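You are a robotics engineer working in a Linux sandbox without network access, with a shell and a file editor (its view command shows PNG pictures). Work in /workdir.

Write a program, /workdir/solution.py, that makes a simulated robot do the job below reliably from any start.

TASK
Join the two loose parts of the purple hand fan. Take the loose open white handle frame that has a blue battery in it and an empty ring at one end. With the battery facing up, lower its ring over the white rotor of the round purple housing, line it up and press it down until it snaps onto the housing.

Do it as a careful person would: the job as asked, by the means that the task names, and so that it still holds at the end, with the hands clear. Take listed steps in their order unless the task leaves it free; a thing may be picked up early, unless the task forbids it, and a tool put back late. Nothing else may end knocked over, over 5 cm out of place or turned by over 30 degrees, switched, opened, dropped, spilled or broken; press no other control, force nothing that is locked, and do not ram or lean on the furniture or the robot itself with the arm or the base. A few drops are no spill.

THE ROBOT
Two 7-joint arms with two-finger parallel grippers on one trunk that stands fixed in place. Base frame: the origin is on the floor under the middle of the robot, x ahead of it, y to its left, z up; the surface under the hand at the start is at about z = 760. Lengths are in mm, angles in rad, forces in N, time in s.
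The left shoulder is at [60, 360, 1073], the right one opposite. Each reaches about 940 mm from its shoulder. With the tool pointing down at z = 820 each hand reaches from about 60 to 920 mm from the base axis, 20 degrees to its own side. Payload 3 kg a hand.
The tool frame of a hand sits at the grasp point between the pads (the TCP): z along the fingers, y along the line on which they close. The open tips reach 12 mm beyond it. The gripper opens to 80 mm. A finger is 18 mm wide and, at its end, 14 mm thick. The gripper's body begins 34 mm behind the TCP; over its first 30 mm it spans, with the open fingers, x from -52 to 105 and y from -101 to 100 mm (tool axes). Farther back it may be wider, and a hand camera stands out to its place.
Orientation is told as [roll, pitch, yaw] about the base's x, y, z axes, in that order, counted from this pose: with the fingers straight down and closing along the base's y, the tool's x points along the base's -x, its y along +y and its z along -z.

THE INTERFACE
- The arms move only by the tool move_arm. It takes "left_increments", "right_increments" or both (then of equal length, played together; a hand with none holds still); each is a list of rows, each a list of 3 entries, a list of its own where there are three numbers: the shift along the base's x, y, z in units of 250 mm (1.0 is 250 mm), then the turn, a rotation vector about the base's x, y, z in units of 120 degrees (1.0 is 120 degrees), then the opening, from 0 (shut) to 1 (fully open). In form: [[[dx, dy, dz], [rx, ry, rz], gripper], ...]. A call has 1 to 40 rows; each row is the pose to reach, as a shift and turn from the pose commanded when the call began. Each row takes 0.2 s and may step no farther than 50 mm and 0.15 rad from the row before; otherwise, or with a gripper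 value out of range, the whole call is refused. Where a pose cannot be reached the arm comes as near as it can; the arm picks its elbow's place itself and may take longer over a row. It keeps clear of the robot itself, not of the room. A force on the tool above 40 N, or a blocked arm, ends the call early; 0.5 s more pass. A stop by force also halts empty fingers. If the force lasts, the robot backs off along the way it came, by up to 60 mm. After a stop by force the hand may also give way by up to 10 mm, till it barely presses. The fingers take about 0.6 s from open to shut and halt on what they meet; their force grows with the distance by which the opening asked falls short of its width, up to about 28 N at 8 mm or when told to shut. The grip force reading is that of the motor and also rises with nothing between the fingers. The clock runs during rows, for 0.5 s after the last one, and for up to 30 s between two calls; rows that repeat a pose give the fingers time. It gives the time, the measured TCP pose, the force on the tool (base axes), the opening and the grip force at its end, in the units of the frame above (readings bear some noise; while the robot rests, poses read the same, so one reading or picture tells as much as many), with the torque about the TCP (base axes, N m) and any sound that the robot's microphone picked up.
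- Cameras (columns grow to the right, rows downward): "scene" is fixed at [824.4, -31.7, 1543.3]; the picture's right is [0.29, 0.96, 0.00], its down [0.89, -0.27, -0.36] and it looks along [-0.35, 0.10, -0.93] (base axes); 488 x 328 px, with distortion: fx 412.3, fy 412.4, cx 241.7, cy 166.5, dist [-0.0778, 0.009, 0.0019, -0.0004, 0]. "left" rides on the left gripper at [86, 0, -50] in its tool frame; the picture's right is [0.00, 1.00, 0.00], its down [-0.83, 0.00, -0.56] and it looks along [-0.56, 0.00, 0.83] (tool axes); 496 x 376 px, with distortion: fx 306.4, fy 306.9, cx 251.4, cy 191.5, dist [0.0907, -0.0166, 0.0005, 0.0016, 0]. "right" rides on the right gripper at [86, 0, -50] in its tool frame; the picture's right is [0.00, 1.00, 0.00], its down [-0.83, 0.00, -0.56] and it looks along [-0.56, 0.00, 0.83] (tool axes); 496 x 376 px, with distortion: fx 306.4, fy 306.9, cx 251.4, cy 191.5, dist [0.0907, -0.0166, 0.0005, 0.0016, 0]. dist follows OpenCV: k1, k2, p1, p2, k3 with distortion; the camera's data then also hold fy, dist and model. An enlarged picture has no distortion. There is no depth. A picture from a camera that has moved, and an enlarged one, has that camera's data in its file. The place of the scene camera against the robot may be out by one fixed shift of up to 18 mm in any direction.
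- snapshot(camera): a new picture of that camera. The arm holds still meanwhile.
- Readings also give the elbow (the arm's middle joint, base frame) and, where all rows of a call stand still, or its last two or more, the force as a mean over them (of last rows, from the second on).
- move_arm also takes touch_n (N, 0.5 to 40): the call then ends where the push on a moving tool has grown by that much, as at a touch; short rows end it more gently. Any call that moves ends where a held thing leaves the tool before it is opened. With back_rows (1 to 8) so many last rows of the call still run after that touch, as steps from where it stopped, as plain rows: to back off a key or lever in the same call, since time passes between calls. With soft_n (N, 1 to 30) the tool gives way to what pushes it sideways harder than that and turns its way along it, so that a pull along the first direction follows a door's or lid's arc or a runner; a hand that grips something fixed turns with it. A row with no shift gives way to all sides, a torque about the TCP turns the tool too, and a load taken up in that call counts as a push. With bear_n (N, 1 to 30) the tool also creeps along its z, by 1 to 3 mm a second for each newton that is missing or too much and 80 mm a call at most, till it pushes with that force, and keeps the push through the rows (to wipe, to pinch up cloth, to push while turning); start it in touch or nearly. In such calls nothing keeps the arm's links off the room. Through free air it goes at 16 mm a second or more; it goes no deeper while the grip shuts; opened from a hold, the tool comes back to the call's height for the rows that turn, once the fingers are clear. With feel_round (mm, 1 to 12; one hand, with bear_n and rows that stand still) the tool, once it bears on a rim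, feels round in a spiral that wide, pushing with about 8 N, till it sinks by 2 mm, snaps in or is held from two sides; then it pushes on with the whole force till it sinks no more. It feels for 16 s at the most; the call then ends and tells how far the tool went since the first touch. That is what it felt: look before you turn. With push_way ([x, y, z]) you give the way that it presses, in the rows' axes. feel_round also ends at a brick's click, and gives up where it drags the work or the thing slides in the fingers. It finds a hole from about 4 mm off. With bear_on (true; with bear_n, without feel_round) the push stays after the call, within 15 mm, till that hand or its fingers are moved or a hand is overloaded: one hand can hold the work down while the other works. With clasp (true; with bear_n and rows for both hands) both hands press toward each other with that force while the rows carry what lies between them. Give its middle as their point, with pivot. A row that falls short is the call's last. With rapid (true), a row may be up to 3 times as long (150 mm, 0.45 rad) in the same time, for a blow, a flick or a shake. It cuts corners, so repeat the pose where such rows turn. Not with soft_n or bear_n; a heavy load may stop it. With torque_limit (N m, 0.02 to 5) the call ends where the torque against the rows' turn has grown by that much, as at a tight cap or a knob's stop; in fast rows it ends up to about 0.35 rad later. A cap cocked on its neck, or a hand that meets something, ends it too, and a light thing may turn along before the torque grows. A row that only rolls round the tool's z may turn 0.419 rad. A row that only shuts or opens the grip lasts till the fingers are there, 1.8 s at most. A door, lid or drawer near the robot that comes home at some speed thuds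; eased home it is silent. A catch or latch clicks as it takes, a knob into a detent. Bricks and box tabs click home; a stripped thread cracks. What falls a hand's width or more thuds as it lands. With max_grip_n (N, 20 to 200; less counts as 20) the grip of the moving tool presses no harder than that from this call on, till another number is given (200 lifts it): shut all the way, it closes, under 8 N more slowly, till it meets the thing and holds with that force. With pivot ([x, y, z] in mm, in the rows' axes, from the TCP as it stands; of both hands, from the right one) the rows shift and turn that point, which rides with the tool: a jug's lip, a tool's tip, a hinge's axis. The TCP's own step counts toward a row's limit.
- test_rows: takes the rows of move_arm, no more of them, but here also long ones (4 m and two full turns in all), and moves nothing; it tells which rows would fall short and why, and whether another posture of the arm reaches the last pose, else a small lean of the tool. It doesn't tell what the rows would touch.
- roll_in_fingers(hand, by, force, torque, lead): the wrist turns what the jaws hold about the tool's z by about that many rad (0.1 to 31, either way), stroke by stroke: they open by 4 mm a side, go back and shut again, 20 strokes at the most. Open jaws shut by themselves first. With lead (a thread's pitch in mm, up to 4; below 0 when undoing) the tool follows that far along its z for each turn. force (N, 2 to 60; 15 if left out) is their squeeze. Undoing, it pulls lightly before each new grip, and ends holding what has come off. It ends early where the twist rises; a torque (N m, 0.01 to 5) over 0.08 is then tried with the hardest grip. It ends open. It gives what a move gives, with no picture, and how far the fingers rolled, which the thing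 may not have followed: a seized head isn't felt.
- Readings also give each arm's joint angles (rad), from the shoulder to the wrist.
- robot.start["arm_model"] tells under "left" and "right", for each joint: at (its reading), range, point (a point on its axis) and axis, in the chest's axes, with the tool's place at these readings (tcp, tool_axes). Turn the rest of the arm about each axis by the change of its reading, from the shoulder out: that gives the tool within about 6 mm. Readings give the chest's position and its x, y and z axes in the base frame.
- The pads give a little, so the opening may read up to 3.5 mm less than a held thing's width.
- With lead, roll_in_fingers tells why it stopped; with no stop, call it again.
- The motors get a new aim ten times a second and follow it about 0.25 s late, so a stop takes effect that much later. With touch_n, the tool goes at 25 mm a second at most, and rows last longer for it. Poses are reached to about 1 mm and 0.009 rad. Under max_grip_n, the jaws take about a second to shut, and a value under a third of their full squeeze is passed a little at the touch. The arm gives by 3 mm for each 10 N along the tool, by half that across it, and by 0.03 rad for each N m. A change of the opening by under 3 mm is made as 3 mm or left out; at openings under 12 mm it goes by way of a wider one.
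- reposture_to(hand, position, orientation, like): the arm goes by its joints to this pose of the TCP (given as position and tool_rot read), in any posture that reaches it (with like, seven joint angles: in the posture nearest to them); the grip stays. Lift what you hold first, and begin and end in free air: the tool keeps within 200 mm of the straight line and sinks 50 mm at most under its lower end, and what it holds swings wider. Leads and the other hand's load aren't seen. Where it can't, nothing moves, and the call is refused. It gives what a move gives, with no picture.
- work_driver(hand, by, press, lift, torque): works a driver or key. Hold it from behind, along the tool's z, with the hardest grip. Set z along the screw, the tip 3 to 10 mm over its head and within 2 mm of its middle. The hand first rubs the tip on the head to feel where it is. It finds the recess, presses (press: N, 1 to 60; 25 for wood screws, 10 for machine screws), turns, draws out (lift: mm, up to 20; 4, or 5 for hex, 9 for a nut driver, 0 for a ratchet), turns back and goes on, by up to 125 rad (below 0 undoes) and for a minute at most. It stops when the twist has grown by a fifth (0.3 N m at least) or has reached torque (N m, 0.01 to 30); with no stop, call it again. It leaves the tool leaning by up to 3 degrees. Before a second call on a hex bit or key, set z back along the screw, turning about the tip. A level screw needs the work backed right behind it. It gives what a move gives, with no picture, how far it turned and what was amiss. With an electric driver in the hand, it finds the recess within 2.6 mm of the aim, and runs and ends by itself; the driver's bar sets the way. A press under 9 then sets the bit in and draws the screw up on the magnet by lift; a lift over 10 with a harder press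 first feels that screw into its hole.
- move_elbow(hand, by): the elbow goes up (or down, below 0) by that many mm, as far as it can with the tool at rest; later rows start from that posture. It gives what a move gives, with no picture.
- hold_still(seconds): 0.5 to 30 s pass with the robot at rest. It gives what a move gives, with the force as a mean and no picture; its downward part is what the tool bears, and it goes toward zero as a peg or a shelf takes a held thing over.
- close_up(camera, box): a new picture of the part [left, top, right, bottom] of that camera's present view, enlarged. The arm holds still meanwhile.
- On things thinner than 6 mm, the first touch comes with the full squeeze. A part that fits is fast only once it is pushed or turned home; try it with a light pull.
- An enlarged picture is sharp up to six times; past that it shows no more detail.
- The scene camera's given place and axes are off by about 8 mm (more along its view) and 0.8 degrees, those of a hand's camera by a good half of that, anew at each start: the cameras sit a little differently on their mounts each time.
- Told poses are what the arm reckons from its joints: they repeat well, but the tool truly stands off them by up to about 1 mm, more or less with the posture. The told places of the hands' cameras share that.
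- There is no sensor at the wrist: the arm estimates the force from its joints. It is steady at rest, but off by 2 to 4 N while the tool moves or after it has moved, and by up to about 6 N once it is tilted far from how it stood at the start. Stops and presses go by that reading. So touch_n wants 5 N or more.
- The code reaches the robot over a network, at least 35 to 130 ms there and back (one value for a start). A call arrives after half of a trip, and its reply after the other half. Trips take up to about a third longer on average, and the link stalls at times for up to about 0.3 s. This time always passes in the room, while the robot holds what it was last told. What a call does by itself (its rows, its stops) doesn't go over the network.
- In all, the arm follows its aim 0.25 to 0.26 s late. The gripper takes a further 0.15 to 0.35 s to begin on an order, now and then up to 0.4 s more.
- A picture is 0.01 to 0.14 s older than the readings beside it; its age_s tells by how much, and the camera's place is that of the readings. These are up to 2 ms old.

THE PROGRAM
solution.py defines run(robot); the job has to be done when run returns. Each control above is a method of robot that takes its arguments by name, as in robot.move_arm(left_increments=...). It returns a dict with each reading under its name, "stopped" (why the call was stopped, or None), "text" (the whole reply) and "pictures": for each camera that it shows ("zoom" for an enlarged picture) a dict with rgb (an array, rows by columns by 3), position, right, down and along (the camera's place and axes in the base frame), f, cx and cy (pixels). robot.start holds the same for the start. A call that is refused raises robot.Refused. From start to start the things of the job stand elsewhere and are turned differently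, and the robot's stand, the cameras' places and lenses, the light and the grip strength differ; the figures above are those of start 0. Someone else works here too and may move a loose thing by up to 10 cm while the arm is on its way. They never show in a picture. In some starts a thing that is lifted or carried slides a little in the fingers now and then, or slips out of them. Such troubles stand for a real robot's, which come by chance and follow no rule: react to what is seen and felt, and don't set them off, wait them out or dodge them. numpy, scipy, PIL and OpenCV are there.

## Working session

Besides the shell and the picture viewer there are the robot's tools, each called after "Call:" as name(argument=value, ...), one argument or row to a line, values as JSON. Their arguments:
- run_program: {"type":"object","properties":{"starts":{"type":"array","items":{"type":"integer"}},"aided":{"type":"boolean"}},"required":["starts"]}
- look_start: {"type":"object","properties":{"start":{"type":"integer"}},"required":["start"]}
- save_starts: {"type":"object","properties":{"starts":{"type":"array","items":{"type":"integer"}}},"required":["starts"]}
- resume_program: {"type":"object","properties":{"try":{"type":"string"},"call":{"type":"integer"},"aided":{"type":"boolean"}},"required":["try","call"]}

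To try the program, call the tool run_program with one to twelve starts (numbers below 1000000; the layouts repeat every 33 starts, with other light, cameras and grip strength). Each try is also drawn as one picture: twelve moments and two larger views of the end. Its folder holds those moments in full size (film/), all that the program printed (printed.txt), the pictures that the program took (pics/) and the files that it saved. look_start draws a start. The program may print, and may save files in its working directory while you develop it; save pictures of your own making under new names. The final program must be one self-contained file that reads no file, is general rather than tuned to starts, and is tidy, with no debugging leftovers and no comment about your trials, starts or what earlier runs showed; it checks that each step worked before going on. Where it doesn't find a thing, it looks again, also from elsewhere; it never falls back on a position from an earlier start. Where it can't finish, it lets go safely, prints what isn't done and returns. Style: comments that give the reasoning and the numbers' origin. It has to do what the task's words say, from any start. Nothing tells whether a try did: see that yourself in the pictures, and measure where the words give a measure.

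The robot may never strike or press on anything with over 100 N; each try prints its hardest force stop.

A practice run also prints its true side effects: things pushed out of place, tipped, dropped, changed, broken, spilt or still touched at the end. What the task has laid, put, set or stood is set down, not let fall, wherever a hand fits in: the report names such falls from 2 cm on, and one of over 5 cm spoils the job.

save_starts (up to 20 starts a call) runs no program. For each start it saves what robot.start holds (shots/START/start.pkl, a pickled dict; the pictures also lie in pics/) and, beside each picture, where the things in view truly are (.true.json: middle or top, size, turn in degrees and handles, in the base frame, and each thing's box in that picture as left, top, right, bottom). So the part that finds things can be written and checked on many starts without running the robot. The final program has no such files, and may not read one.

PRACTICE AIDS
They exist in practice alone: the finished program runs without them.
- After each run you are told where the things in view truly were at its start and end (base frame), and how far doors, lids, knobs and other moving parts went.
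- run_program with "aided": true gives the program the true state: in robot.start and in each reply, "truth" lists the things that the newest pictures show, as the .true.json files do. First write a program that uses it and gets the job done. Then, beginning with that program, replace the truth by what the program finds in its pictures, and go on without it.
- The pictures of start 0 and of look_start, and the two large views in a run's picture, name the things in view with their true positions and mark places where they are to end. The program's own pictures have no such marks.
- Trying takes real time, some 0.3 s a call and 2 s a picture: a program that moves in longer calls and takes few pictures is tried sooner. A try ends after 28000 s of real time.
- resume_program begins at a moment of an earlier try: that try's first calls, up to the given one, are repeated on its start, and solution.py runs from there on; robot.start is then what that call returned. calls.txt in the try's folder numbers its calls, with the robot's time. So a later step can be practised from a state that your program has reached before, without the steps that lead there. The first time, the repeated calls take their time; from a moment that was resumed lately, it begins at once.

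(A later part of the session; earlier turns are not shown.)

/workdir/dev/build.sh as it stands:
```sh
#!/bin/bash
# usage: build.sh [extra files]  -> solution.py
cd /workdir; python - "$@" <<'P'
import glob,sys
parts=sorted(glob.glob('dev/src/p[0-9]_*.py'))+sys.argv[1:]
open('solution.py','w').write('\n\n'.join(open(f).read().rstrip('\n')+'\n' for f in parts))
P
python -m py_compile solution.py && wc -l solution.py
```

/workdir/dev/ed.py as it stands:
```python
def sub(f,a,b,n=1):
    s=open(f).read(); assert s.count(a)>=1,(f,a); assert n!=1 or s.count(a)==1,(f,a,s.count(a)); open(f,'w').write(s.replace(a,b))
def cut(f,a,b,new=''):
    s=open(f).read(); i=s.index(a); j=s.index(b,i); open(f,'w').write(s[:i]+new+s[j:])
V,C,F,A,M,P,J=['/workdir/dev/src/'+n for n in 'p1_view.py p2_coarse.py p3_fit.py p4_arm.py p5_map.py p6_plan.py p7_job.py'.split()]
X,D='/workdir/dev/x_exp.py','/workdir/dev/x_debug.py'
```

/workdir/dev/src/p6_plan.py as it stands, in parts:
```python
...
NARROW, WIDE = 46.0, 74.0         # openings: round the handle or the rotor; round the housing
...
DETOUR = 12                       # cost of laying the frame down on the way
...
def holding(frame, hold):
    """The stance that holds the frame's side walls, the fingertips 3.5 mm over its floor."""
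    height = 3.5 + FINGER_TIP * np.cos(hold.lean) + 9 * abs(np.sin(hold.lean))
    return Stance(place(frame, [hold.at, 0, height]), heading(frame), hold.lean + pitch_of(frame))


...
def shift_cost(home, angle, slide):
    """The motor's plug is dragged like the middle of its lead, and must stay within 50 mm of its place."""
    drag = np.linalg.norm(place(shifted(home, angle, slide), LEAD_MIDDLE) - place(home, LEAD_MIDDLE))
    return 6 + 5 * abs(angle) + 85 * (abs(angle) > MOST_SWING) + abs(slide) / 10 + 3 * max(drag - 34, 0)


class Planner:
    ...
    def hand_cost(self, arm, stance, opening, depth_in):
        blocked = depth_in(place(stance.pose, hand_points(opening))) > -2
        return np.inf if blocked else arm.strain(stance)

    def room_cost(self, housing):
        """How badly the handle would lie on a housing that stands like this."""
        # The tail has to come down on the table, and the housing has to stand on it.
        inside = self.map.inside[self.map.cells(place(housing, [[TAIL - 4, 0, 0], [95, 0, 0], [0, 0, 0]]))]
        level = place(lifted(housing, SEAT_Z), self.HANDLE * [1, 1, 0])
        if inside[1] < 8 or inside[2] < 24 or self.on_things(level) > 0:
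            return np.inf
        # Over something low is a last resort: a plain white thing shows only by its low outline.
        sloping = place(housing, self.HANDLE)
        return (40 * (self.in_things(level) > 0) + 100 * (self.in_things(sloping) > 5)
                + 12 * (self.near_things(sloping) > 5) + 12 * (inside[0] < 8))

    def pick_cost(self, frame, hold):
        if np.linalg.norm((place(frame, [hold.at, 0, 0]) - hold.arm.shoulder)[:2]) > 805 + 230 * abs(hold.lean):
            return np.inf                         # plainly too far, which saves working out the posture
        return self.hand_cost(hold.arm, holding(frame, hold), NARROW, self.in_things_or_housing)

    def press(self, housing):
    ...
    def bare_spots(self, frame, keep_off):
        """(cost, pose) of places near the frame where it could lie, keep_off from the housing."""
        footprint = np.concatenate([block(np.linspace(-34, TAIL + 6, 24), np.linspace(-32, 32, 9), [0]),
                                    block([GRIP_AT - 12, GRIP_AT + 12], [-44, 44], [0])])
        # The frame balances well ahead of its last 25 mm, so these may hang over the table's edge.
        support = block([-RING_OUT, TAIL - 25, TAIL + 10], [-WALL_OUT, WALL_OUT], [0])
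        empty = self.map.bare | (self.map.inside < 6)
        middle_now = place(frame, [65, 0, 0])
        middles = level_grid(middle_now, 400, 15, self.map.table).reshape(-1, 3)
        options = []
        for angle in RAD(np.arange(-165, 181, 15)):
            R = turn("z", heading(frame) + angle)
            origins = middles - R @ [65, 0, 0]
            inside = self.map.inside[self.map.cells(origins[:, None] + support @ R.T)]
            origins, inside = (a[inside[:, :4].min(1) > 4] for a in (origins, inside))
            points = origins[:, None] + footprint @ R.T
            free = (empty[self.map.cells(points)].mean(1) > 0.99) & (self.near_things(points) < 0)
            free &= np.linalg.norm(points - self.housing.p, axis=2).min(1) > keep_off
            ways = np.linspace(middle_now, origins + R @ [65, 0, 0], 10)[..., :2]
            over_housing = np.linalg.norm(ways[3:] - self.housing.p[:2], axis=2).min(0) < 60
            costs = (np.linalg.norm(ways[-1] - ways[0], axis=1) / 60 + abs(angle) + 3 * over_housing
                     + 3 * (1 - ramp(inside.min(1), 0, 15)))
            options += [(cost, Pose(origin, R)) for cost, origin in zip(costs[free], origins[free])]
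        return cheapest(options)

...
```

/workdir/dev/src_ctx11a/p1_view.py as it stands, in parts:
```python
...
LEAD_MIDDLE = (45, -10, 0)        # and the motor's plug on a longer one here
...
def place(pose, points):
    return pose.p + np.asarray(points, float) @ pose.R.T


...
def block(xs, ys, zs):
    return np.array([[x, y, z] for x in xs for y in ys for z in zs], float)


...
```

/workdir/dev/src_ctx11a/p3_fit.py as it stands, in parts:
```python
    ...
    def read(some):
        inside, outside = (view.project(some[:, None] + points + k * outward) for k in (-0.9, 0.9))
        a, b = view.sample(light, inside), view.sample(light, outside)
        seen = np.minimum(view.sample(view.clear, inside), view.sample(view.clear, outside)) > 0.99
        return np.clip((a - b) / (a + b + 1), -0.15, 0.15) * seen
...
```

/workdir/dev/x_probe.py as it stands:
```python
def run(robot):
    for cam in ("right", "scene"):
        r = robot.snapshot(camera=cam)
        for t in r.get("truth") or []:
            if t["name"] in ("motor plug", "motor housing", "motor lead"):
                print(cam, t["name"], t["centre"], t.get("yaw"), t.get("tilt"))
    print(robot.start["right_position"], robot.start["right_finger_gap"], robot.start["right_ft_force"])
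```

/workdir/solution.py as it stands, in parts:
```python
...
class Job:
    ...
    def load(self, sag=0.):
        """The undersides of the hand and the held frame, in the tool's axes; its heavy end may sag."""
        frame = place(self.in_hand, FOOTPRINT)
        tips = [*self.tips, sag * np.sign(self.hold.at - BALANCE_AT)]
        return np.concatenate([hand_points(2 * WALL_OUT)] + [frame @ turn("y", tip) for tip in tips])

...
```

Call:
resume_program(
  try="053_start155",
  call=77,
  aided=true,
)

```text
start 155: the program ran to its end; ended at 125 s after 2 calls; force stops 0; side effects: plug was pushed out of place; frame is still touched; picture: runs/060_start155/film.png
truly, at the start (base frame, mm): motor housing middle [705.0, -83.0, 773.0], turned 151.0 degrees; square hanging loop middle [593.0, -262.0, 761.0], turned 159.0 degrees; fan rotor middle [705.0, -83.0, 793.0], turned to 0.0 degrees (shut 0.0, open 360.0); motor lead middle [718.0, -44.0, 775.0]; cooling plate middle [751.0, -81.0, 762.0], turned 85.0 degrees; motor plug middle [711.0, -22.0, 763.0], turned 139.0 degrees; screw tray middle [634.0, -443.0, 773.0], turned -129.0 degrees; screw tray middle [709.0, -396.0, 773.0], turned -131.0 degrees; round hanging loop middle [800.0, -147.0, 769.0], turned -115.0 degrees; fan button middle [755.0, -44.0, 768.0], slid to -0.0 (shut 0.0, open 1.0); battery cell middle [733.0, 3.0, 772.0], turned -135.0 degrees; handle frame middle [757.0, -22.0, 771.0], turned -135.0 degrees; long carton flap middle [664.0, 336.0, 648.0], turned to 215.6 degrees (shut 0.0, open 180.0); handle frame middle [879.0, -185.0, 781.0], turned -115.0 degrees; outer carton flap middle [672.0, 333.0, 622.0], turned to 213.6 degrees (shut 0.0, open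 180.0); rear shell middle [879.0, -185.0, 793.0], turned -115.0 degrees
truly, at the end (base frame, mm): motor housing middle [707.0, -80.0, 773.0], turned 156.0 degrees; handle frame middle [732.0, -34.0, 794.0], turned 151.0 degrees; fan button middle [710.0, -38.0, 791.0], slid to -0.0 (shut 0.0, open 1.0); battery cell middle [749.0, -3.0, 795.0], turned 151.0 degrees; motor lead middle [719.0, -40.0, 770.0]; motor plug middle [711.0, -16.0, 764.0], turned 140.0 degrees; fan rotor middle [707.0, -80.0, 793.0], turned to 0.8 degrees (shut 0.0, open 360.0); cooling plate middle [750.0, -82.0, 762.0], turned 87.0 degrees; round hanging loop middle [800.0, -147.0, 769.0], turned -115.0 degrees; rear shell middle [879.0, -185.0, 793.0], turned -115.0 degrees; square hanging loop middle [593.0, -262.0, 761.0], turned 159.0 degrees; screw tray middle [709.0, -396.0, 773.0], turned -131.0 degrees; rear shell middle [698.0, 587.0, 663.0], turned 135.0 degrees; rear shell middle [676.0, 635.0, 663.0], turned -45.0 degrees; rear shell middle [772.0, 516.0, 663.0], turned 135.0 degrees; rear shell middle [748.0, 563.0, 663.0], turned -45.0 degrees
truly, parts that move: fan rotor turns from 0 (shut) to 360 (open) degrees: 0 at the start, 0 to 0.8 on the way, 0.8 at the end; fan button slides from 0 (shut) to 1 (open) mm: -0 at the start, -0 to -0 on the way, -0 at the end; long carton flap turns from 0 (shut) to 180 (open) degrees: 215.6 at the start, 215.6 to 215.6 on the way, 215.6 at the end; outer carton flap turns from 0 (shut) to 180 (open) degrees: 213.6 at the start, 213.6 to 213.6 on the way, 213.6 at the end
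right motor housing [707.0, -80.0, 773.0] 156.0 0
right motor lead [719.0, -40.0, 770.0] None None
right motor plug [711.0, -16.0, 764.0] 140.0 44
scene motor housing [707.0, -80.0, 773.0] 156.0 0
scene motor lead [719.0, -40.0, 770.0] None None
scene motor plug [711.0, -16.0, 764.0] 140.0 44
[734.2, -29.6, 800.7] 33.0 [0.9, 4.6, 1.5]
```

```bash
cd /workdir && cp dev/final_candidate_3.py solution.py; python - <<'E'
import cv2,numpy as np
ims=[cv2.imread('/workdir/runs/053_start155/pics/%s_right.png'%n) for n in ('081','088','090','097','101','105')]
cv2.imwrite('/workdir/dev/m.png',np.vstack([np.hstack(ims[:3]),np.hstack(ims[3:])]))
E
```

```text
(no output)
```

View /workdir/dev/m.png

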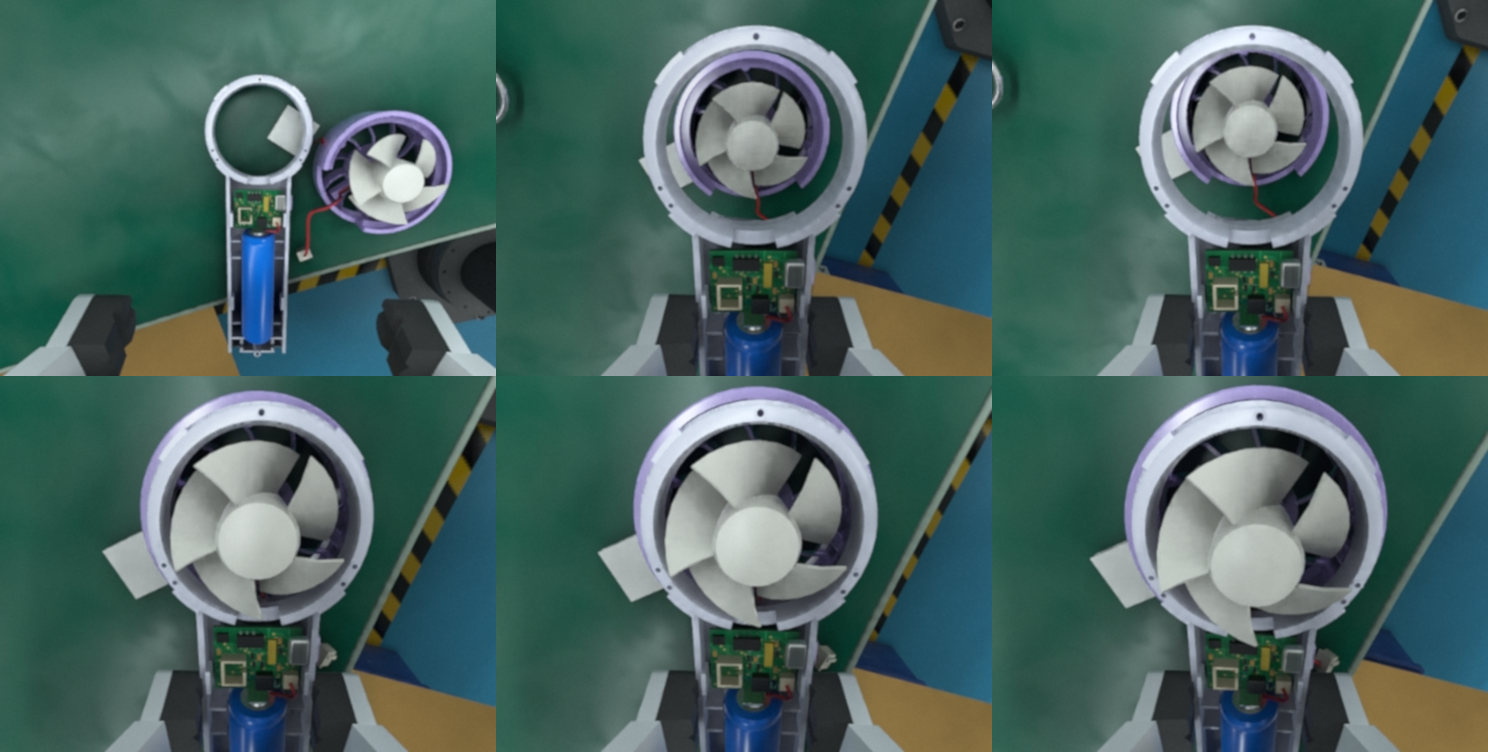

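```bash
cd /workdir && cp dev/x_probe.py solution.py; python - <<'E'
import json,glob,numpy as np
rows=[]
for s in range(33):
    T={}
    for f in glob.glob(f'shots/{s}/pics/*.true.json'):
        d=json.load(open(f)); d=d if isinstance(d,list) else d.get('things',d)
        for t in d: T.setdefault(t['name'],[]).append(t)
    if 'motor housing' not in T: continue
    h=T['motor housing'][0]; a=np.radians(h['yaw']-90); R=np.array([[np.cos(a),np.sin(a)],[-np.sin(a),np.cos(a)]])
    o=[]
    for n in ('motor lead','motor plug'):
        for t in T.get(n,[]):
            c=np.array(t['centre']); q=R@(c[:2]-h['centre'][:2])
            if np.linalg.norm(q)<90: o.append((n[6:],q.round().tolist(),c[2])); break
    print(s,o)
E
sed -n 1,45p dev/src/p1_view.py
```

```text
0 [('lead', [41.0, 8.0], np.float64(775.0)), ('plug', [56.0, 25.0], np.float64(763.0))]
1 []
2 [('lead', [40.0, 8.0], np.float64(775.0)), ('plug', [56.0, 25.0], np.float64(763.0))]
3 []
4 []
5 [('lead', [40.0, 8.0], np.float64(775.0))]
6 [('lead', [40.0, 8.0], np.float64(775.0)), ('plug', [56.0, 25.0], np.float64(763.0))]
7 [('lead', [41.0, 8.0], np.float64(775.0)), ('plug', [56.0, 25.0], np.float64(763.0))]
8 []
9 []
10 [('lead', [41.0, 7.0], np.float64(775.0)), ('plug', [57.0, 23.0], np.float64(763.0))]
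11 [('lead', [42.0, 9.0], np.float64(778.0)), ('plug', [55.0, 18.0], np.float64(764.0))]
12 [('lead', [41.0, 7.0], np.float64(775.0)), ('plug', [56.0, 24.0], np.float64(763.0))]
13 []
14 []
15 [('lead', [38.0, 5.0], np.float64(770.0)), ('plug', [48.0, 17.0], np.float64(749.0))]
16 [('lead', [41.0, 6.0], np.float64(775.0)), ('plug', [56.0, 24.0], np.float64(763.0))]
17 []
18 []
19 [('lead', [40.0, 8.0], np.float64(775.0)), ('plug', [56.0, 24.0], np.float64(763.0))]
20 [('lead', [40.0, 8.0], np.float64(775.0)), ('plug', [56.0, 24.0], np.float64(763.0))]
21 [('lead', [40.0, 7.0], np.float64(775.0)), ('plug', [56.0, 25.0], np.float64(763.0))]
22 []
23 [('lead', [40.0, 8.0], np.float64(775.0)), ('plug', [56.0, 24.0], np.float64(763.0))]
24 []
25 []
26 []
27 []
28 [('lead', [40.0, 7.0], np.float64(775.0)), ('plug', [56.0, 25.0], np.float64(763.0))]
29 [('lead', [40.0, 8.0], np.float64(775.0)), ('plug', [56.0, 25.0], np.float64(763.0))]
30 [('lead', [40.0, 8.0], np.float64(775.0)), ('plug', [56.0, 25.0], np.float64(763.0))]
31 [('lead', [40.0, 7.0], np.float64(775.0)), ('plug', [56.0, 24.0], np.float64(763.0))]
32 [('lead', [41.0, 8.0], np.float64(775.0)), ('plug', [56.0, 25.0], np.float64(763.0))]
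"""Join a hand fan's handle frame to its motor housing.

The program looks, plans and acts in a loop, so that it starts afresh from what it sees
whenever a part has been moved or has slipped. Lengths are mm, angles rad, forces N.
"""
from collections import namedtuple
from contextlib import suppress

import cv2
import numpy as np
from scipy import ndimage
from scipy.spatial.transform import Rotation

RAD = np.radians
UP = np.array([0., 0., 1.])
TABLE_Z = 760.0                   # as told; the pictures refine it

# Housing, measured from enlarged pictures. Its x axis points out through the notch in its
# wall, in which the frame's handle comes to lie.
RIM_IN, RIM_OUT, RIM_Z = 27.2, 29.5, 26.0
NOTCH_HALF, SILL_Z = RAD(40), 13.0    # half the notch's width, and the wall's height in it
ROTOR_R, ROTOR_Z = 20.5, 45.0
PLATE_WAY = RAD(-59)              # a cooling plate hangs on short leads on this side
LEAD_MIDDLE = (45, -10, 0)        # and the motor's plug on a longer one here

# Frame, measured likewise. Its origin is under the ring's middle, x runs along the handle.
RING_IN, RING_STEP, RING_OUT = 23.2, 26.0, 27.1
RING_FOOT, LEDGE_Z, RING_Z = 8.3, 14.0, 16.6
WALL_IN, WALL_OUT, WALL_Z = 15.2, 16.7, 13.0
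TAIL, BALANCE_AT = 130.5, 78.0
BATTERY_FROM, BATTERY_MIDDLE, BATTERY_TO, BATTERY_Z = 53.5, 86.0, 118.5, 21.0

Pose = namedtuple("Pose", "p R")  # a place and its axes (the columns of R)


class Trouble(Exception):
    """A step did not go as planned: look again and plan anew."""


class OutOfSight(Trouble):
    """No hand can bring its camera over a place."""


class DeadEnd(Trouble):
    """What was seen leaves no way to finish the job."""
```

Call:
resume_program(
  try="053_start155",
  call=70,
  aided=true,
)

```text
start 155: the program ran to its end; ended at 116 s after 2 calls; force stops 0; side effects: plug was pushed out of place; frame is still touched; motor lead is still touched; picture: runs/061_start155/film.png
truly, at the start (base frame, mm): motor housing middle [705.0, -83.0, 773.0], turned 151.0 degrees; square hanging loop middle [593.0, -262.0, 761.0], turned 159.0 degrees; fan rotor middle [705.0, -83.0, 793.0], turned to 0.0 degrees (shut 0.0, open 360.0); motor lead middle [718.0, -44.0, 775.0]; cooling plate middle [751.0, -81.0, 762.0], turned 85.0 degrees; motor plug middle [711.0, -22.0, 763.0], turned 139.0 degrees; screw tray middle [634.0, -443.0, 773.0], turned -129.0 degrees; screw tray middle [709.0, -396.0, 773.0], turned -131.0 degrees; round hanging loop middle [800.0, -147.0, 769.0], turned -115.0 degrees; fan button middle [755.0, -44.0, 768.0], slid to -0.0 (shut 0.0, open 1.0); battery cell middle [733.0, 3.0, 772.0], turned -135.0 degrees; handle frame middle [757.0, -22.0, 771.0], turned -135.0 degrees; long carton flap middle [664.0, 336.0, 648.0], turned to 215.6 degrees (shut 0.0, open 180.0); handle frame middle [879.0, -185.0, 781.0], turned -115.0 degrees; outer carton flap middle [672.0, 333.0, 622.0], turned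 to 213.6 degrees (shut 0.0, open 180.0); rear shell middle [879.0, -185.0, 793.0], turned -115.0 degrees
truly, at the end (base frame, mm): motor housing middle [707.0, -80.0, 773.0], turned 156.0 degrees; handle frame middle [744.0, -27.0, 771.0], turned -153.0 degrees; fan button middle [735.0, -47.0, 768.0], slid to -0.0 (shut 0.0, open 1.0); motor lead middle [720.0, -41.0, 769.0]; battery cell middle [729.0, 4.0, 771.0], turned -153.0 degrees; cooling plate lead middle [738.0, -80.0, 766.0]; cooling plate middle [750.0, -82.0, 762.0], turned 87.0 degrees; fan rotor middle [707.0, -80.0, 793.0], turned to 0.8 degrees (shut 0.0, open 360.0); round hanging loop middle [800.0, -147.0, 769.0], turned -115.0 degrees; rear shell middle [879.0, -185.0, 793.0], turned -115.0 degrees; square hanging loop middle [593.0, -262.0, 761.0], turned 159.0 degrees; rear shell middle [698.0, 587.0, 663.0], turned 135.0 degrees; screw tray middle [709.0, -396.0, 773.0], turned -131.0 degrees; rear shell middle [676.0, 635.0, 663.0], turned -45.0 degrees; long carton flap middle [664.0, 336.0, 648.0], turned to 215.6 degrees (shut 0.0, open 180.0); outer carton flap middle [672.0, 333.0, 622.0], turned to 213.6 degrees (shut 0.0, open 180.0)
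truly, parts that move: fan rotor turns from 0 (shut) to 360 (open) degrees: 0 at the start, 0 to 0.8 on the way, 0.8 at the end; fan button slides from 0 (shut) to 1 (open) mm: -0 at the start, -0 to -0 on the way, -0 at the end; long carton flap turns from 0 (shut) to 180 (open) degrees: 215.6 at the start, 215.6 to 215.6 on the way, 215.6 at the end; outer carton flap turns from 0 (shut) to 180 (open) degrees: 213.6 at the start, 213.6 to 213.6 on the way, 213.6 at the end
right motor housing [707.0, -80.0, 773.0] 156.0 0
right motor lead [720.0, -41.0, 769.0] None None
scene motor housing [707.0, -80.0, 773.0] 156.0 0
scene motor lead [720.0, -41.0, 769.0] None None
[742.0, -22.4, 777.5] 33.0 [-2.3, 3.0, 1.7]
```

```bash
cd /workdir && cp dev/final_candidate_3.py solution.py; ls runs/061_start155/pics
```

```text
090_right.json
090_right.png
091_scene.json
091_scene.png
```

```bash
cd /workdir
ALL=1 OMP_NUM_THREADS=1 timeout 560 python dev/t_cached.py > /tmp/before.txt; python - <<'E'
exec(open('dev/ed.py').read())
sub(V,"LEAD_MIDDLE = (45, -10, 0)        # and the motor's plug on a longer one here",
      "LEAD_MIDDLE, LEAD_R = (45, 10, 0), 22.0   # the motor's lead and its plug lie within this circle")
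sub(P,'''    """The motor's plug is dragged like the middle of its lead, and must stay within 50 mm of its place."""''',
      '''    """The motor's plug goes three quarters as far as the middle of its lead, and must stay within 50 mm."""''')
sub(P,"3 * max(drag - 34, 0)","3 * max(drag - 38, 0)")
sub(P,'''    def room_cost(self, housing):''','''    def on_lead(self, points):
        """Whether any of some points is within 4 mm of where the motor's lead may lie."""
        return np.linalg.norm((points - place(self.housing, LEAD_MIDDLE))[..., :2], axis=-1).min(-1) < LEAD_R + 4

    def room_cost(self, housing):''')
sub(P,'''        return self.hand_cost(hold.arm, holding(frame, hold), NARROW, self.in_things_or_housing)
''','''        # A finger that pinches the lead against the handle drags the housing and rolls the plug over.
        fingers = place(frame, block([hold.at - 9, hold.at + 9], [-37, -27, -17, 17, 27, 37], [0]))
        return (self.hand_cost(hold.arm, holding(frame, hold), NARROW, self.in_things_or_housing)
                + 2 * DETOUR * self.on_lead(fingers))
''')
sub(P,'''            free &= np.linalg.norm(points - self.housing.p, axis=2).min(1) > keep_off
''','''            free &= (np.linalg.norm(points - self.housing.p, axis=2).min(1) > keep_off) & ~self.on_lead(points)
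''')
E
echo done
```

```text
done
```

```bash
cd /workdir && ALL=1 OMP_NUM_THREADS=1 timeout 560 python dev/t_cached.py > /tmp/after.txt; wc -l /tmp/before.txt /tmp/after.txt; diff <(sed 's/ [0-9]*s$//' /tmp/before.txt) <(sed 's/ [0-9]*s$//' /tmp/after.txt)
```

```text
  62 /tmp/before.txt
  62 /tmp/after.txt
 124 total
1,2c1,2
< L0 99 shift(l0,-6/-5=8mm,17deg,c8) join(r0,c0,room0)
< L0 66 shift(l0,-6/-5=8mm,17deg,c8) join(r0,c0,room0)
---
> L0 99 shift(l0,-6/-5=8mm,17deg,c8) relay join(r0,c0,room0)
> L0 66 shift(l0,-6/-5=8mm,17deg,c8) relay join(r0,c0,room0)
6c6
< L2 101 shift(r0,-29/24=37mm,26deg,c93) relay join(r0,c12,room12)
---
> L2 101 shift(r0,-29/24=37mm,26deg,c92) relay join(r0,c12,room12)
8,10c8,10
< L2 35 shift(r0,-29/24=37mm,26deg,c93) relay join(r0,c12,room12)
< L2 101 shift(r0,-29/24=37mm,26deg,c93) relay join(r0,c12,room12)
< L2 2 shift(r0,-29/24=37mm,26deg,c93) relay join(r0,c12,room12)
---
> L2 35 shift(r0,-29/24=37mm,26deg,c92) relay join(r0,c12,room12)
> L2 101 shift(r0,-29/24=37mm,26deg,c92) relay join(r0,c12,room12)
> L2 2 shift(r0,-29/24=37mm,26deg,c92) relay join(r0,c12,room12)
45c45
< L23 89 join(r0,c0,room0)
---
> L23 89 relay join(l7,c3,room0)
```

```bash
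cd /workdir && dev/build.sh dev/x_debug.py
```

```text
1792 solution.py
```

Call:
resume_program(
  try="053_start155",
  call=47,
  aided=true,
)

```text
start 155: the program crashed; ended at 83 s after 0 calls; force stops 0; side effects: none; picture: runs/062_start155/film.png
truly, at the start (base frame, mm): motor housing middle [705.0, -83.0, 773.0], turned 151.0 degrees; square hanging loop middle [593.0, -262.0, 761.0], turned 159.0 degrees; fan rotor middle [705.0, -83.0, 793.0], turned to 0.0 degrees (shut 0.0, open 360.0); motor lead middle [718.0, -44.0, 775.0]; cooling plate middle [751.0, -81.0, 762.0], turned 85.0 degrees; motor plug middle [711.0, -22.0, 763.0], turned 139.0 degrees; screw tray middle [634.0, -443.0, 773.0], turned -129.0 degrees; screw tray middle [709.0, -396.0, 773.0], turned -131.0 degrees; round hanging loop middle [800.0, -147.0, 769.0], turned -115.0 degrees; fan button middle [755.0, -44.0, 768.0], slid to -0.0 (shut 0.0, open 1.0); battery cell middle [733.0, 3.0, 772.0], turned -135.0 degrees; handle frame middle [757.0, -22.0, 771.0], turned -135.0 degrees; long carton flap middle [664.0, 336.0, 648.0], turned to 215.6 degrees (shut 0.0, open 180.0); handle frame middle [879.0, -185.0, 781.0], turned -115.0 degrees; outer carton flap middle [672.0, 333.0, 622.0], turned to 213.6 degrees (shut 0.0, open 180.0); rear shell middle [879.0, -185.0, 793.0], turned -115.0 degrees
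truly, at the end (base frame, mm): motor housing middle [705.0, -83.0, 773.0], turned 151.0 degrees; fan rotor middle [705.0, -83.0, 793.0], turned to 0.0 degrees (shut 0.0, open 360.0); battery cell middle [728.0, 4.0, 771.0], turned -153.0 degrees; motor lead middle [718.0, -44.0, 775.0]; handle frame middle [744.0, -27.0, 771.0], turned -153.0 degrees; motor plug middle [711.0, -22.0, 763.0], turned 139.0 degrees; cooling plate middle [751.0, -81.0, 762.0], turned 85.0 degrees; round hanging loop middle [800.0, -147.0, 769.0], turned -115.0 degrees; rear shell middle [698.0, 587.0, 663.0], turned 135.0 degrees; rear shell middle [676.0, 635.0, 663.0], turned -45.0 degrees; rear shell middle [879.0, -185.0, 793.0], turned -115.0 degrees; rear shell middle [772.0, 516.0, 663.0], turned 135.0 degrees; handle frame middle [879.0, -185.0, 781.0], turned -115.0 degrees; rear shell middle [748.0, 563.0, 663.0], turned -45.0 degrees; cooling plate middle [913.0, -170.0, 762.0], turned -153.0 degrees; square hanging loop middle [593.0, -262.0, 761.0], turned 159.0 degrees
truly, parts that move: fan rotor turns from 0 (shut) to 360 (open) degrees: 0 at the start, 0 to 0 on the way, 0 at the end; fan button slides from 0 (shut) to 1 (open) mm: -0 at the start, -0 to -0 on the way, -0 at the end; long carton flap turns from 0 (shut) to 180 (open) degrees: 215.6 at the start, 215.6 to 215.6 on the way, 215.6 at the end; outer carton flap turns from 0 (shut) to 180 (open) degrees: 213.6 at the start, 213.6 to 213.6 on the way, 213.6 at the end; fan rotor turns from 0 (shut) to 360 (open) degrees: 0 at the start, 0 to 0 on the way, 0 at the end; fan rotor turns from 0 (shut) to 360 (open) degrees: -0 at the start, -0 to -0 on the way, -0 at the end
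Traceback (most recent call last):
  File "solution.py", line 1790, in run
    try: _run(robot)
         ~~~~^^^^^^^
  File "solution.py", line 1720, in run
    try_to(job.attempt)
    ~~~~~~^^^^^^^^^^^^^
  File "solution.py", line 1714, in try_to
    step(*arguments)
    ~~~~^^^^^^^^^^^^
  File "solution.py", line 1670, in attempt
    self.look_round()
    ~~~~~~~~~~~~~~~^^
  File "solution.py", line 1758, in w
    r=g(self,*a,**k)
  File "solution.py", line 1358, in look_round
    self.housing = self.find_housing()
                   ~~~~~~~~~~~~~~~~~^^
  File "solution.py", line 1336, in find_housing
    for guess in self.guesses(last, housing_guesses, [0, 0, 0], 0.1):
                 ~~~~~~~~~~~~^^^^^^^^^^^^^^^^^^^^^^^^^^^^^^^^^^^^^^^
  File "solution.py", line 1309, in guesses
    for spot in self.spots(last, guesser, offset):
                ~~~~~~~~~~^^^^^^^^^^^^^^^^^^^^^^^
  File "solution.py", line 1299, in spots
    scene = (self.robot.snapshot(camera="scene") if fresh else self.robot.start)["pictures"]["scene"]
            ~~~~~~~~~~~~~~~~~~~~~~~~~~~~~~~~~~~~~~~~~~~~~~~~~~~~~~~~~~~~~~~~~~~~~~~~~~~~~~~~^^^^^^^^^
KeyError: 'scene'
```

Call:
run_program(
  starts=[155,23,122,0,99],
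  aided=true,
)

```text
start 155: the program ran to its end; ended at 141 s after 55 calls; force stops 0; side effects: none; picture: runs/063_start155/film.png
truly, at the start (base frame, mm): motor housing middle [705.0, -83.0, 773.0], turned 151.0 degrees; square hanging loop middle [593.0, -262.0, 761.0], turned 159.0 degrees; fan rotor middle [705.0, -83.0, 793.0], turned to 0.0 degrees (shut 0.0, open 360.0); motor lead middle [718.0, -44.0, 775.0]; cooling plate middle [751.0, -81.0, 762.0], turned 85.0 degrees; motor plug middle [711.0, -22.0, 763.0], turned 139.0 degrees; screw tray middle [634.0, -443.0, 773.0], turned -129.0 degrees; screw tray middle [709.0, -396.0, 773.0], turned -131.0 degrees; round hanging loop middle [800.0, -147.0, 769.0], turned -115.0 degrees; fan button middle [755.0, -44.0, 768.0], slid to -0.0 (shut 0.0, open 1.0); battery cell middle [733.0, 3.0, 772.0], turned -135.0 degrees; handle frame middle [757.0, -22.0, 771.0], turned -135.0 degrees; long carton flap middle [664.0, 336.0, 648.0], turned to 215.6 degrees (shut 0.0, open 180.0); handle frame middle [879.0, -185.0, 781.0], turned -115.0 degrees; outer carton flap middle [672.0, 333.0, 622.0], turned to 213.6 degrees (shut 0.0, open 180.0); rear shell middle [879.0, -185.0, 793.0], turned -115.0 degrees
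truly, at the end (base frame, mm): motor housing middle [706.0, -81.0, 776.0], turned 151.0 degrees; driver bit middle [504.0, -595.0, 778.0], turned to 0.0 degrees (shut 0.0, open 360.0); small screw middle [521.0, -524.0, 761.0], turned -149.0 degrees; small screw middle [521.0, -517.0, 761.0], turned 141.0 degrees; small screw middle [526.0, -507.0, 761.0], turned -124.0 degrees; small screw middle [519.0, -503.0, 761.0], turned 91.0 degrees; screw tray middle [634.0, -443.0, 773.0], turned -129.0 degrees; electric screwdriver middle [405.0, -546.0, 778.0], turned -116.0 degrees; screw tray middle [709.0, -396.0, 773.0], turned -131.0 degrees; rear shell middle [698.0, 587.0, 663.0], turned 135.0 degrees; air speed tester middle [457.0, -821.0, 778.0], turned -135.0 degrees; rear shell middle [676.0, 635.0, 663.0], turned -45.0 degrees; square hanging loop middle [593.0, -262.0, 761.0], turned 159.0 degrees; rear shell middle [772.0, 516.0, 663.0], turned 135.0 degrees; rear shell middle [748.0, 563.0, 663.0], turned -45.0 degrees; rear shell middle [822.0, 493.0, 663.0], turned -44.0 degrees
truly, parts that move: fan rotor turns from 0 (shut) to 360 (open) degrees: 0 at the start, 0 to 0.3 on the way, 0.3 at the end; fan button slides from 0 (shut) to 1 (open) mm: -0 at the start, -0 to -0 on the way, -0 at the end; long carton flap turns from 0 (shut) to 180 (open) degrees: 215.6 at the start, 215.6 to 215.6 on the way, 215.6 at the end; outer carton flap turns from 0 (shut) to 180 (open) degrees: 213.6 at the start, 213.6 to 213.6 on the way, 213.6 at the end; fan rotor turns from 0 (shut) to 360 (open) degrees: 0 at the start, 0 to 0 on the way, 0 at the end; fan rotor turns from 0 (shut) to 360 (open) degrees: -0 at the start, -0 to -0 on the way, -0 at the end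; driver bit turns from 0 (shut) to 360 (open) degrees: 0 at the start, 0 to 0 on the way, 0 at the end
The frame is snapped onto the housing.

start 23: the program ran to its end; ended at 128 s after 55 calls; force stops 0; side effects: none; picture: runs/063_start23/film.png
truly, at the start (base frame, mm): motor housing middle [705.0, -83.0, 773.0], turned 151.0 degrees; square hanging loop middle [593.0, -262.0, 761.0], turned 159.0 degrees; fan rotor middle [705.0, -83.0, 793.0], turned to 0.0 degrees (shut 0.0, open 360.0); screw tray middle [709.0, -396.0, 773.0], turned -131.0 degrees; battery cell middle [733.0, 3.0, 772.0], turned -135.0 degrees; motor plug middle [711.0, -22.0, 763.0], turned 139.0 degrees; screw tray middle [634.0, -443.0, 773.0], turned -129.0 degrees; motor lead middle [718.0, -44.0, 775.0]; round hanging loop middle [800.0, -147.0, 769.0], turned -115.0 degrees; cooling plate middle [751.0, -81.0, 762.0], turned 85.0 degrees; handle frame middle [757.0, -22.0, 771.0], turned -135.0 degrees; fan button middle [755.0, -44.0, 768.0], slid to -0.0 (shut 0.0, open 1.0); rear shell middle [879.0, -185.0, 793.0], turned -115.0 degrees; handle frame middle [879.0, -185.0, 781.0], turned -115.0 degrees; fan rotor middle [924.0, -206.0, 796.0], turned to -0.0 degrees (shut 0.0, open 360.0); long carton flap middle [664.0, 336.0, 648.0], turned to 215.6 degrees (shut 0.0, open 180.0)
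truly, at the end (base frame, mm): motor housing middle [706.0, -81.0, 776.0], turned 150.0 degrees; driver bit middle [504.0, -595.0, 778.0], turned to 0.0 degrees (shut 0.0, open 360.0); small screw middle [521.0, -524.0, 761.0], turned -149.0 degrees; small screw middle [521.0, -517.0, 761.0], turned 141.0 degrees; small screw middle [526.0, -507.0, 761.0], turned -124.0 degrees; driver lever middle [413.0, -550.0, 802.0], turned to -0.0 degrees (shut 0.0, open 7.0); screw tray middle [634.0, -443.0, 773.0], turned -129.0 degrees; electric screwdriver middle [405.0, -546.0, 778.0], turned -116.0 degrees; screw tray middle [709.0, -396.0, 773.0], turned -131.0 degrees; air speed tester middle [457.0, -821.0, 778.0], turned -135.0 degrees; rear shell middle [698.0, 587.0, 663.0], turned 135.0 degrees; rear shell middle [676.0, 635.0, 663.0], turned -45.0 degrees; square hanging loop middle [593.0, -262.0, 761.0], turned 159.0 degrees; rear shell middle [772.0, 516.0, 663.0], turned 135.0 degrees; rear shell middle [748.0, 563.0, 663.0], turned -45.0 degrees; rear shell middle [822.0, 493.0, 663.0], turned -44.0 degrees
truly, parts that move: fan rotor turns from 0 (shut) to 360 (open) degrees: 0 at the start, 0 to 0 on the way, 0 at the end; fan button slides from 0 (shut) to 1 (open) mm: -0 at the start, -0 to -0 on the way, -0 at the end; fan rotor turns from 0 (shut) to 360 (open) degrees: -0 at the start, -0 to -0 on the way, -0 at the end; long carton flap turns from 0 (shut) to 180 (open) degrees: 215.6 at the start, 215.6 to 215.6 on the way, 215.6 at the end; fan rotor turns from 0 (shut) to 360 (open) degrees: 0 at the start, -0.2 to 0.1 on the way, 0 at the end; outer carton flap turns from 0 (shut) to 180 (open) degrees: 213.6 at the start, 213.6 to 213.6 on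 the way, 213.6 at the end; driver bit turns from 0 (shut) to 360 (open) degrees: 0 at the start, 0 to 0 on the way, 0 at the end; driver lever turns from 0 (shut) to 7 (open) degrees: -0 at the start, -0 to -0 on the way, -0 at the end
The frame is snapped onto the housing.

start 122: the program ran to its end; ended at 126 s after 54 calls; force stops 0; side effects: none; picture: runs/063_start122/film.png
truly, at the start (base frame, mm): motor housing middle [705.0, -83.0, 773.0], turned 151.0 degrees; square hanging loop middle [593.0, -262.0, 761.0], turned 159.0 degrees; fan rotor middle [705.0, -83.0, 793.0], turned to 0.0 degrees (shut 0.0, open 360.0); small screw middle [610.0, -424.0, 780.0], turned -64.0 degrees; small screw middle [600.0, -429.0, 780.0], turned -48.0 degrees; small screw middle [611.0, -431.0, 780.0], turned -95.0 degrees; small screw middle [593.0, -430.0, 780.0], turned -53.0 degrees; small screw middle [604.0, -432.0, 780.0], turned -131.0 degrees; small screw middle [622.0, -433.0, 780.0], turned -47.0 degrees; small screw middle [615.0, -434.0, 780.0], turned -63.0 degrees; small screw middle [585.0, -431.0, 780.0], turned -77.0 degrees; screw tray middle [709.0, -396.0, 773.0], turned -131.0 degrees; small screw middle [608.0, -435.0, 780.0], turned -56.0 degrees; small screw middle [600.0, -436.0, 780.0], turned -75.0 degrees; small screw middle [611.0, -438.0, 780.0], turned -85.0 degrees; small screw middle [604.0, -439.0, 780.0], turned -117.0 degrees
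truly, at the end (base frame, mm): motor housing middle [706.0, -82.0, 776.0], turned 151.0 degrees; driver bit middle [504.0, -595.0, 778.0], turned to 0.0 degrees (shut 0.0, open 360.0); small screw middle [521.0, -524.0, 761.0], turned -149.0 degrees; small screw middle [521.0, -517.0, 761.0], turned 141.0 degrees; small screw middle [526.0, -507.0, 761.0], turned -124.0 degrees; screw tray middle [634.0, -443.0, 773.0], turned -129.0 degrees; electric screwdriver middle [405.0, -546.0, 778.0], turned -116.0 degrees; screw tray middle [709.0, -396.0, 773.0], turned -131.0 degrees; rear shell middle [698.0, 587.0, 663.0], turned 135.0 degrees; air speed tester middle [457.0, -821.0, 778.0], turned -135.0 degrees; rear shell middle [676.0, 635.0, 663.0], turned -45.0 degrees; square hanging loop middle [593.0, -262.0, 761.0], turned 159.0 degrees; rear shell middle [772.0, 516.0, 663.0], turned 135.0 degrees; rear shell middle [748.0, 563.0, 663.0], turned -45.0 degrees; rear shell middle [822.0, 493.0, 663.0], turned -44.0 degrees; long carton flap middle [664.0, 336.0, 648.0], turned to 215.6 degrees (shut 0.0, open 180.0)
truly, parts that move: fan rotor turns from 0 (shut) to 360 (open) degrees: 0 at the start, -0.2 to 0 on the way, -0 at the end; fan rotor turns from 0 (shut) to 360 (open) degrees: 0 at the start, 0 to 0 on the way, 0 at the end; fan button slides from 0 (shut) to 1 (open) mm: -0 at the start, -0 to -0 on the way, -0 at the end; fan rotor turns from 0 (shut) to 360 (open) degrees: -0 at the start, -0 to -0 on the way, -0 at the end; long carton flap turns from 0 (shut) to 180 (open) degrees: 215.6 at the start, 215.6 to 215.6 on the way, 215.6 at the end; driver bit turns from 0 (shut) to 360 (open) degrees: 0 at the start, 0 to 0 on the way, 0 at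 the end
The frame is snapped onto the housing.

start 0: the program ran to its end; ended at 158 s after 72 calls; force stops 0; side effects: none; picture: runs/063_start0/film.png
truly, at the start (base frame, mm): motor housing middle [682.0, -66.0, 773.0], turned 59.0 degrees; square hanging loop middle [593.0, -262.0, 761.0], turned 159.0 degrees; fan rotor middle [682.0, -66.0, 793.0], turned to 0.0 degrees (shut 0.0, open 360.0); cooling plate middle [682.0, -111.0, 762.0], turned -7.0 degrees; screw tray middle [709.0, -396.0, 773.0], turned -131.0 degrees; motor lead middle [721.0, -80.0, 775.0]; screw tray middle [634.0, -443.0, 773.0], turned -129.0 degrees; round hanging loop middle [800.0, -147.0, 769.0], turned -115.0 degrees; motor plug middle [743.0, -74.0, 763.0], turned 47.0 degrees; fan button middle [755.0, -44.0, 768.0], slid to -0.0 (shut 0.0, open 1.0); handle frame middle [879.0, -185.0, 781.0], turned -115.0 degrees; rear shell middle [879.0, -185.0, 793.0], turned -115.0 degrees; handle frame middle [757.0, -22.0, 771.0], turned -135.0 degrees; battery cell middle [733.0, 3.0, 772.0], turned -135.0 degrees; fan rotor middle [924.0, -206.0, 796.0], turned to -0.0 degrees (shut 0.0, open 360.0); hand fan middle [927.0, -207.0, 776.0], turned -115.0 degrees
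truly, at the end (base frame, mm): motor housing middle [677.0, -67.0, 776.0], turned 75.0 degrees; driver bit middle [504.0, -595.0, 778.0], turned to 0.0 degrees (shut 0.0, open 360.0); small screw middle [521.0, -524.0, 761.0], turned -149.0 degrees; small screw middle [526.0, -507.0, 761.0], turned -124.0 degrees; small screw middle [521.0, -517.0, 761.0], turned 141.0 degrees; screw tray middle [634.0, -443.0, 773.0], turned -129.0 degrees; electric screwdriver middle [405.0, -546.0, 778.0], turned -116.0 degrees; screw tray middle [709.0, -396.0, 773.0], turned -131.0 degrees; air speed tester middle [457.0, -821.0, 778.0], turned -135.0 degrees; rear shell middle [698.0, 587.0, 663.0], turned 135.0 degrees; rear shell middle [676.0, 635.0, 663.0], turned -45.0 degrees; square hanging loop middle [593.0, -262.0, 761.0], turned 159.0 degrees; rear shell middle [772.0, 516.0, 663.0], turned 135.0 degrees; rear shell middle [748.0, 563.0, 663.0], turned -45.0 degrees; rear shell middle [822.0, 493.0, 663.0], turned -44.0 degrees; long carton flap middle [664.0, 336.0, 648.0], turned to 215.6 degrees (shut 0.0, open 180.0)
truly, parts that move: fan rotor turns from 0 (shut) to 360 (open) degrees: 0 at the start, 0 to 0 on the way, 0 at the end; fan button slides from 0 (shut) to 1 (open) mm: -0 at the start, -0 to -0 on the way, -0 at the end; fan rotor turns from 0 (shut) to 360 (open) degrees: -0 at the start, -0 to -0 on the way, -0 at the end; fan rotor turns from 0 (shut) to 360 (open) degrees: 0 at the start, 0 to 1.1 on the way, 1.1 at the end; long carton flap turns from 0 (shut) to 180 (open) degrees: 215.6 at the start, 215.6 to 215.6 on the way, 215.6 at the end; outer carton flap turns from 0 (shut) to 180 (open) degrees: 213.6 at the start, 213.6 to 213.6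 on the way, 213.6 at the end; driver bit turns from 0 (shut) to 360 (open) degrees: 0 at the start, 0 to 0 on the way, 0 at the end
The frame is snapped onto the housing.

start 99: the program ran to its end; ended at 193 s after 90 calls; force stops 0; side effects: none; picture: runs/063_start99/film.png
truly, at the start (base frame, mm): motor housing middle [682.0, -66.0, 773.0], turned 59.0 degrees; square hanging loop middle [593.0, -262.0, 761.0], turned 159.0 degrees; small screw middle [479.0, -450.0, 761.0], turned 16.0 degrees; small screw middle [486.0, -473.0, 761.0], turned 36.0 degrees; small screw middle [494.0, -477.0, 761.0], turned -109.0 degrees; small screw middle [490.0, -479.0, 761.0], turned -123.0 degrees; small screw middle [470.0, -480.0, 761.0], turned -159.0 degrees; small screw middle [495.0, -487.0, 761.0], turned 71.0 degrees; small screw middle [500.0, -487.0, 761.0], turned 28.0 degrees; screw tray middle [634.0, -443.0, 773.0], turned -129.0 degrees; small screw middle [482.0, -486.0, 761.0], turned -118.0 degrees; small screw middle [488.0, -488.0, 761.0], turned 50.0 degrees; small screw middle [517.0, -492.0, 761.0], turned -94.0 degrees; small screw middle [502.0, -494.0, 761.0], turned 142.0 degrees; small screw middle [509.0, -493.0, 761.0], turned -67.0 degrees; small screw middle [491.0, -494.0, 761.0], turned -23.0 degrees
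truly, at the end (base frame, mm): motor housing middle [673.0, -69.0, 776.0], turned 72.0 degrees; driver bit middle [504.0, -595.0, 778.0], turned to 0.0 degrees (shut 0.0, open 360.0); small screw middle [521.0, -524.0, 761.0], turned -149.0 degrees; small screw middle [521.0, -517.0, 761.0], turned 141.0 degrees; small screw middle [526.0, -507.0, 761.0], turned -124.0 degrees; small screw middle [519.0, -503.0, 761.0], turned 91.0 degrees; screw tray middle [634.0, -443.0, 773.0], turned -129.0 degrees; electric screwdriver middle [405.0, -546.0, 778.0], turned -116.0 degrees; screw tray middle [709.0, -396.0, 773.0], turned -131.0 degrees; air speed tester middle [457.0, -821.0, 778.0], turned -135.0 degrees; square hanging loop middle [593.0, -262.0, 761.0], turned 159.0 degrees; rear shell middle [772.0, 516.0, 663.0], turned 135.0 degrees; rear shell middle [748.0, 563.0, 663.0], turned -45.0 degrees; rear shell middle [822.0, 493.0, 663.0], turned -44.0 degrees; long carton flap middle [664.0, 336.0, 648.0], turned to 215.6 degrees (shut 0.0, open 180.0)
truly, parts that move: fan rotor turns from 0 (shut) to 360 (open) degrees: 0 at the start, 0 to 0 on the way, -0 at the end; fan button slides from 0 (shut) to 1 (open) mm: -0 at the start, -0 to -0 on the way, -0 at the end; fan rotor turns from 0 (shut) to 360 (open) degrees: -0 at the start, -0 to -0 on the way, -0 at the end; long carton flap turns from 0 (shut) to 180 (open) degrees: 215.6 at the start, 215.6 to 215.6 on the way, 215.6 at the end; fan rotor turns from 0 (shut) to 360 (open) degrees: -0 at the start, -0 to -0 on the way, -0 at the end; fan rotor turns from 0 (shut) to 360 (open) degrees: -0.6 at the start, -0.6 to -0.6 on the way, -0.6 at the end; outer carton flap turns from 0 (shut) to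 180 (open) degrees: 213.6 at the start, 213.6 to 213.6 on the way, 213.6 at the end; fan rotor turns from 0 (shut) to 360 (open) degrees: -0.6 at the start, -0.6 to -0.6 on the way, -0.6 at the end
Trouble: the right arm was stopped: stopped in row 20 (right hand): the held thing left the tool; the commanded pose is now the measured one.
The frame is snapped onto the housing.
```

```bash
cd /workdir && cat > dev/x_resume.py <<'E'
_run2=run
def run(robot):
    robot.start["pictures"]={c:robot.snapshot(camera=c)["pictures"][c] for c in ("scene","left","right")}
    _run2(robot)
E
dev/build.sh dev/x_debug.py dev/x_resume.py; for s in 155 23 122 0 99; do echo == $s; grep -E "PLAN|REST|pick_frame" runs/063_start$s/log.txt | cut -c1-170; grep "COOLER ('motor plug" runs/063_start$s/log.txt | sed -n '1p;$p'; done
```

```text
1798 solution.py
== 155
  PLAN (12.0, 'right', 0, np.False_, None) room 0
  REST (array([ 722.  , -220.  ,  759.91,    0.  ,    0.  ,  134.  ]), 'left', 0, 112)
pick_frame t 21.0 cpu 19
  PLAN (0.0, 'right', 0, np.True_, None) room 0
pick_frame t 78.6 cpu 30
   COOLER ('motor plug', (711.0, -22.0, 763.0), 139.0, 0)
   COOLER ('motor plug', (711.0, -23.0, 764.0), 128.0, 22)
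== 23
  PLAN (12.0, 'left', 0, np.False_, None) room 0
  REST (array([ 724.  , -220.  ,  759.78,    0.  ,    0.  ,  134.  ]), 'left', 0, 112)
pick_frame t 19.4 cpu 13
  PLAN (0.0, 'right', 0, np.True_, None) room 0
pick_frame t 70.3 cpu 23
   COOLER ('motor plug', (711.0, -22.0, 763.0), 139.0, 0)
   COOLER ('motor plug', (711.0, -23.0, 764.0), 130.0, 23)
== 122
  PLAN (12.0, 'right', 0, np.False_, None) room 0
  REST (array([ 828.6 ,   83.91,  759.76,    0.  ,    0.  , -136.  ]), 'left', 0, 112)
pick_frame t 19.9 cpu 16
  PLAN (2.5, 'left', 7, np.True_, None) room 0
pick_frame t 69.9 cpu 26
   COOLER ('motor plug', (711.0, -22.0, 763.0), 139.0, 0)
   COOLER ('motor plug', (710.0, -23.0, 764.0), 129.0, 23)
== 0
  PLAN (7.5, 'right', 0, np.True_, ('left', array([-8.34, -1.3 ,  0.  ]), 17, 0)) room 112
  PLAN (12.0, 'right', 0, np.False_, None) room 0
  REST (array([ 784.  , -233.  ,  759.94,    0.  ,    0.  ,  136.  ]), 'right', 0, 84)
pick_frame t 70.1 cpu 18
  PLAN (0.0, 'right', 0, np.True_, None) room 0
pick_frame t 101.5 cpu 20
   COOLER ('motor plug', (743.0, -74.0, 763.0), 47.0, 0)
   COOLER ('motor plug', (738.0, -70.0, 764.0), 32.0, 23)
== 99
  PLAN (7.5, 'right', 0, np.True_, ('left', array([-8.35, -1.21,  0.  ]), 17, 0)) room 112
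  PLAN (12.0, 'right', 0, np.True_, None) room 12
pick_frame t 68.2 cpu 16
  PLAN (12.0, 'right', 0, np.True_, None) room 12
pick_frame t 130.4 cpu 31
   COOLER ('motor plug', (743.0, -74.0, 763.0), 47.0, 0)
   COOLER ('motor plug', (734.0, -67.0, 764.0), 41.0, 25)
```

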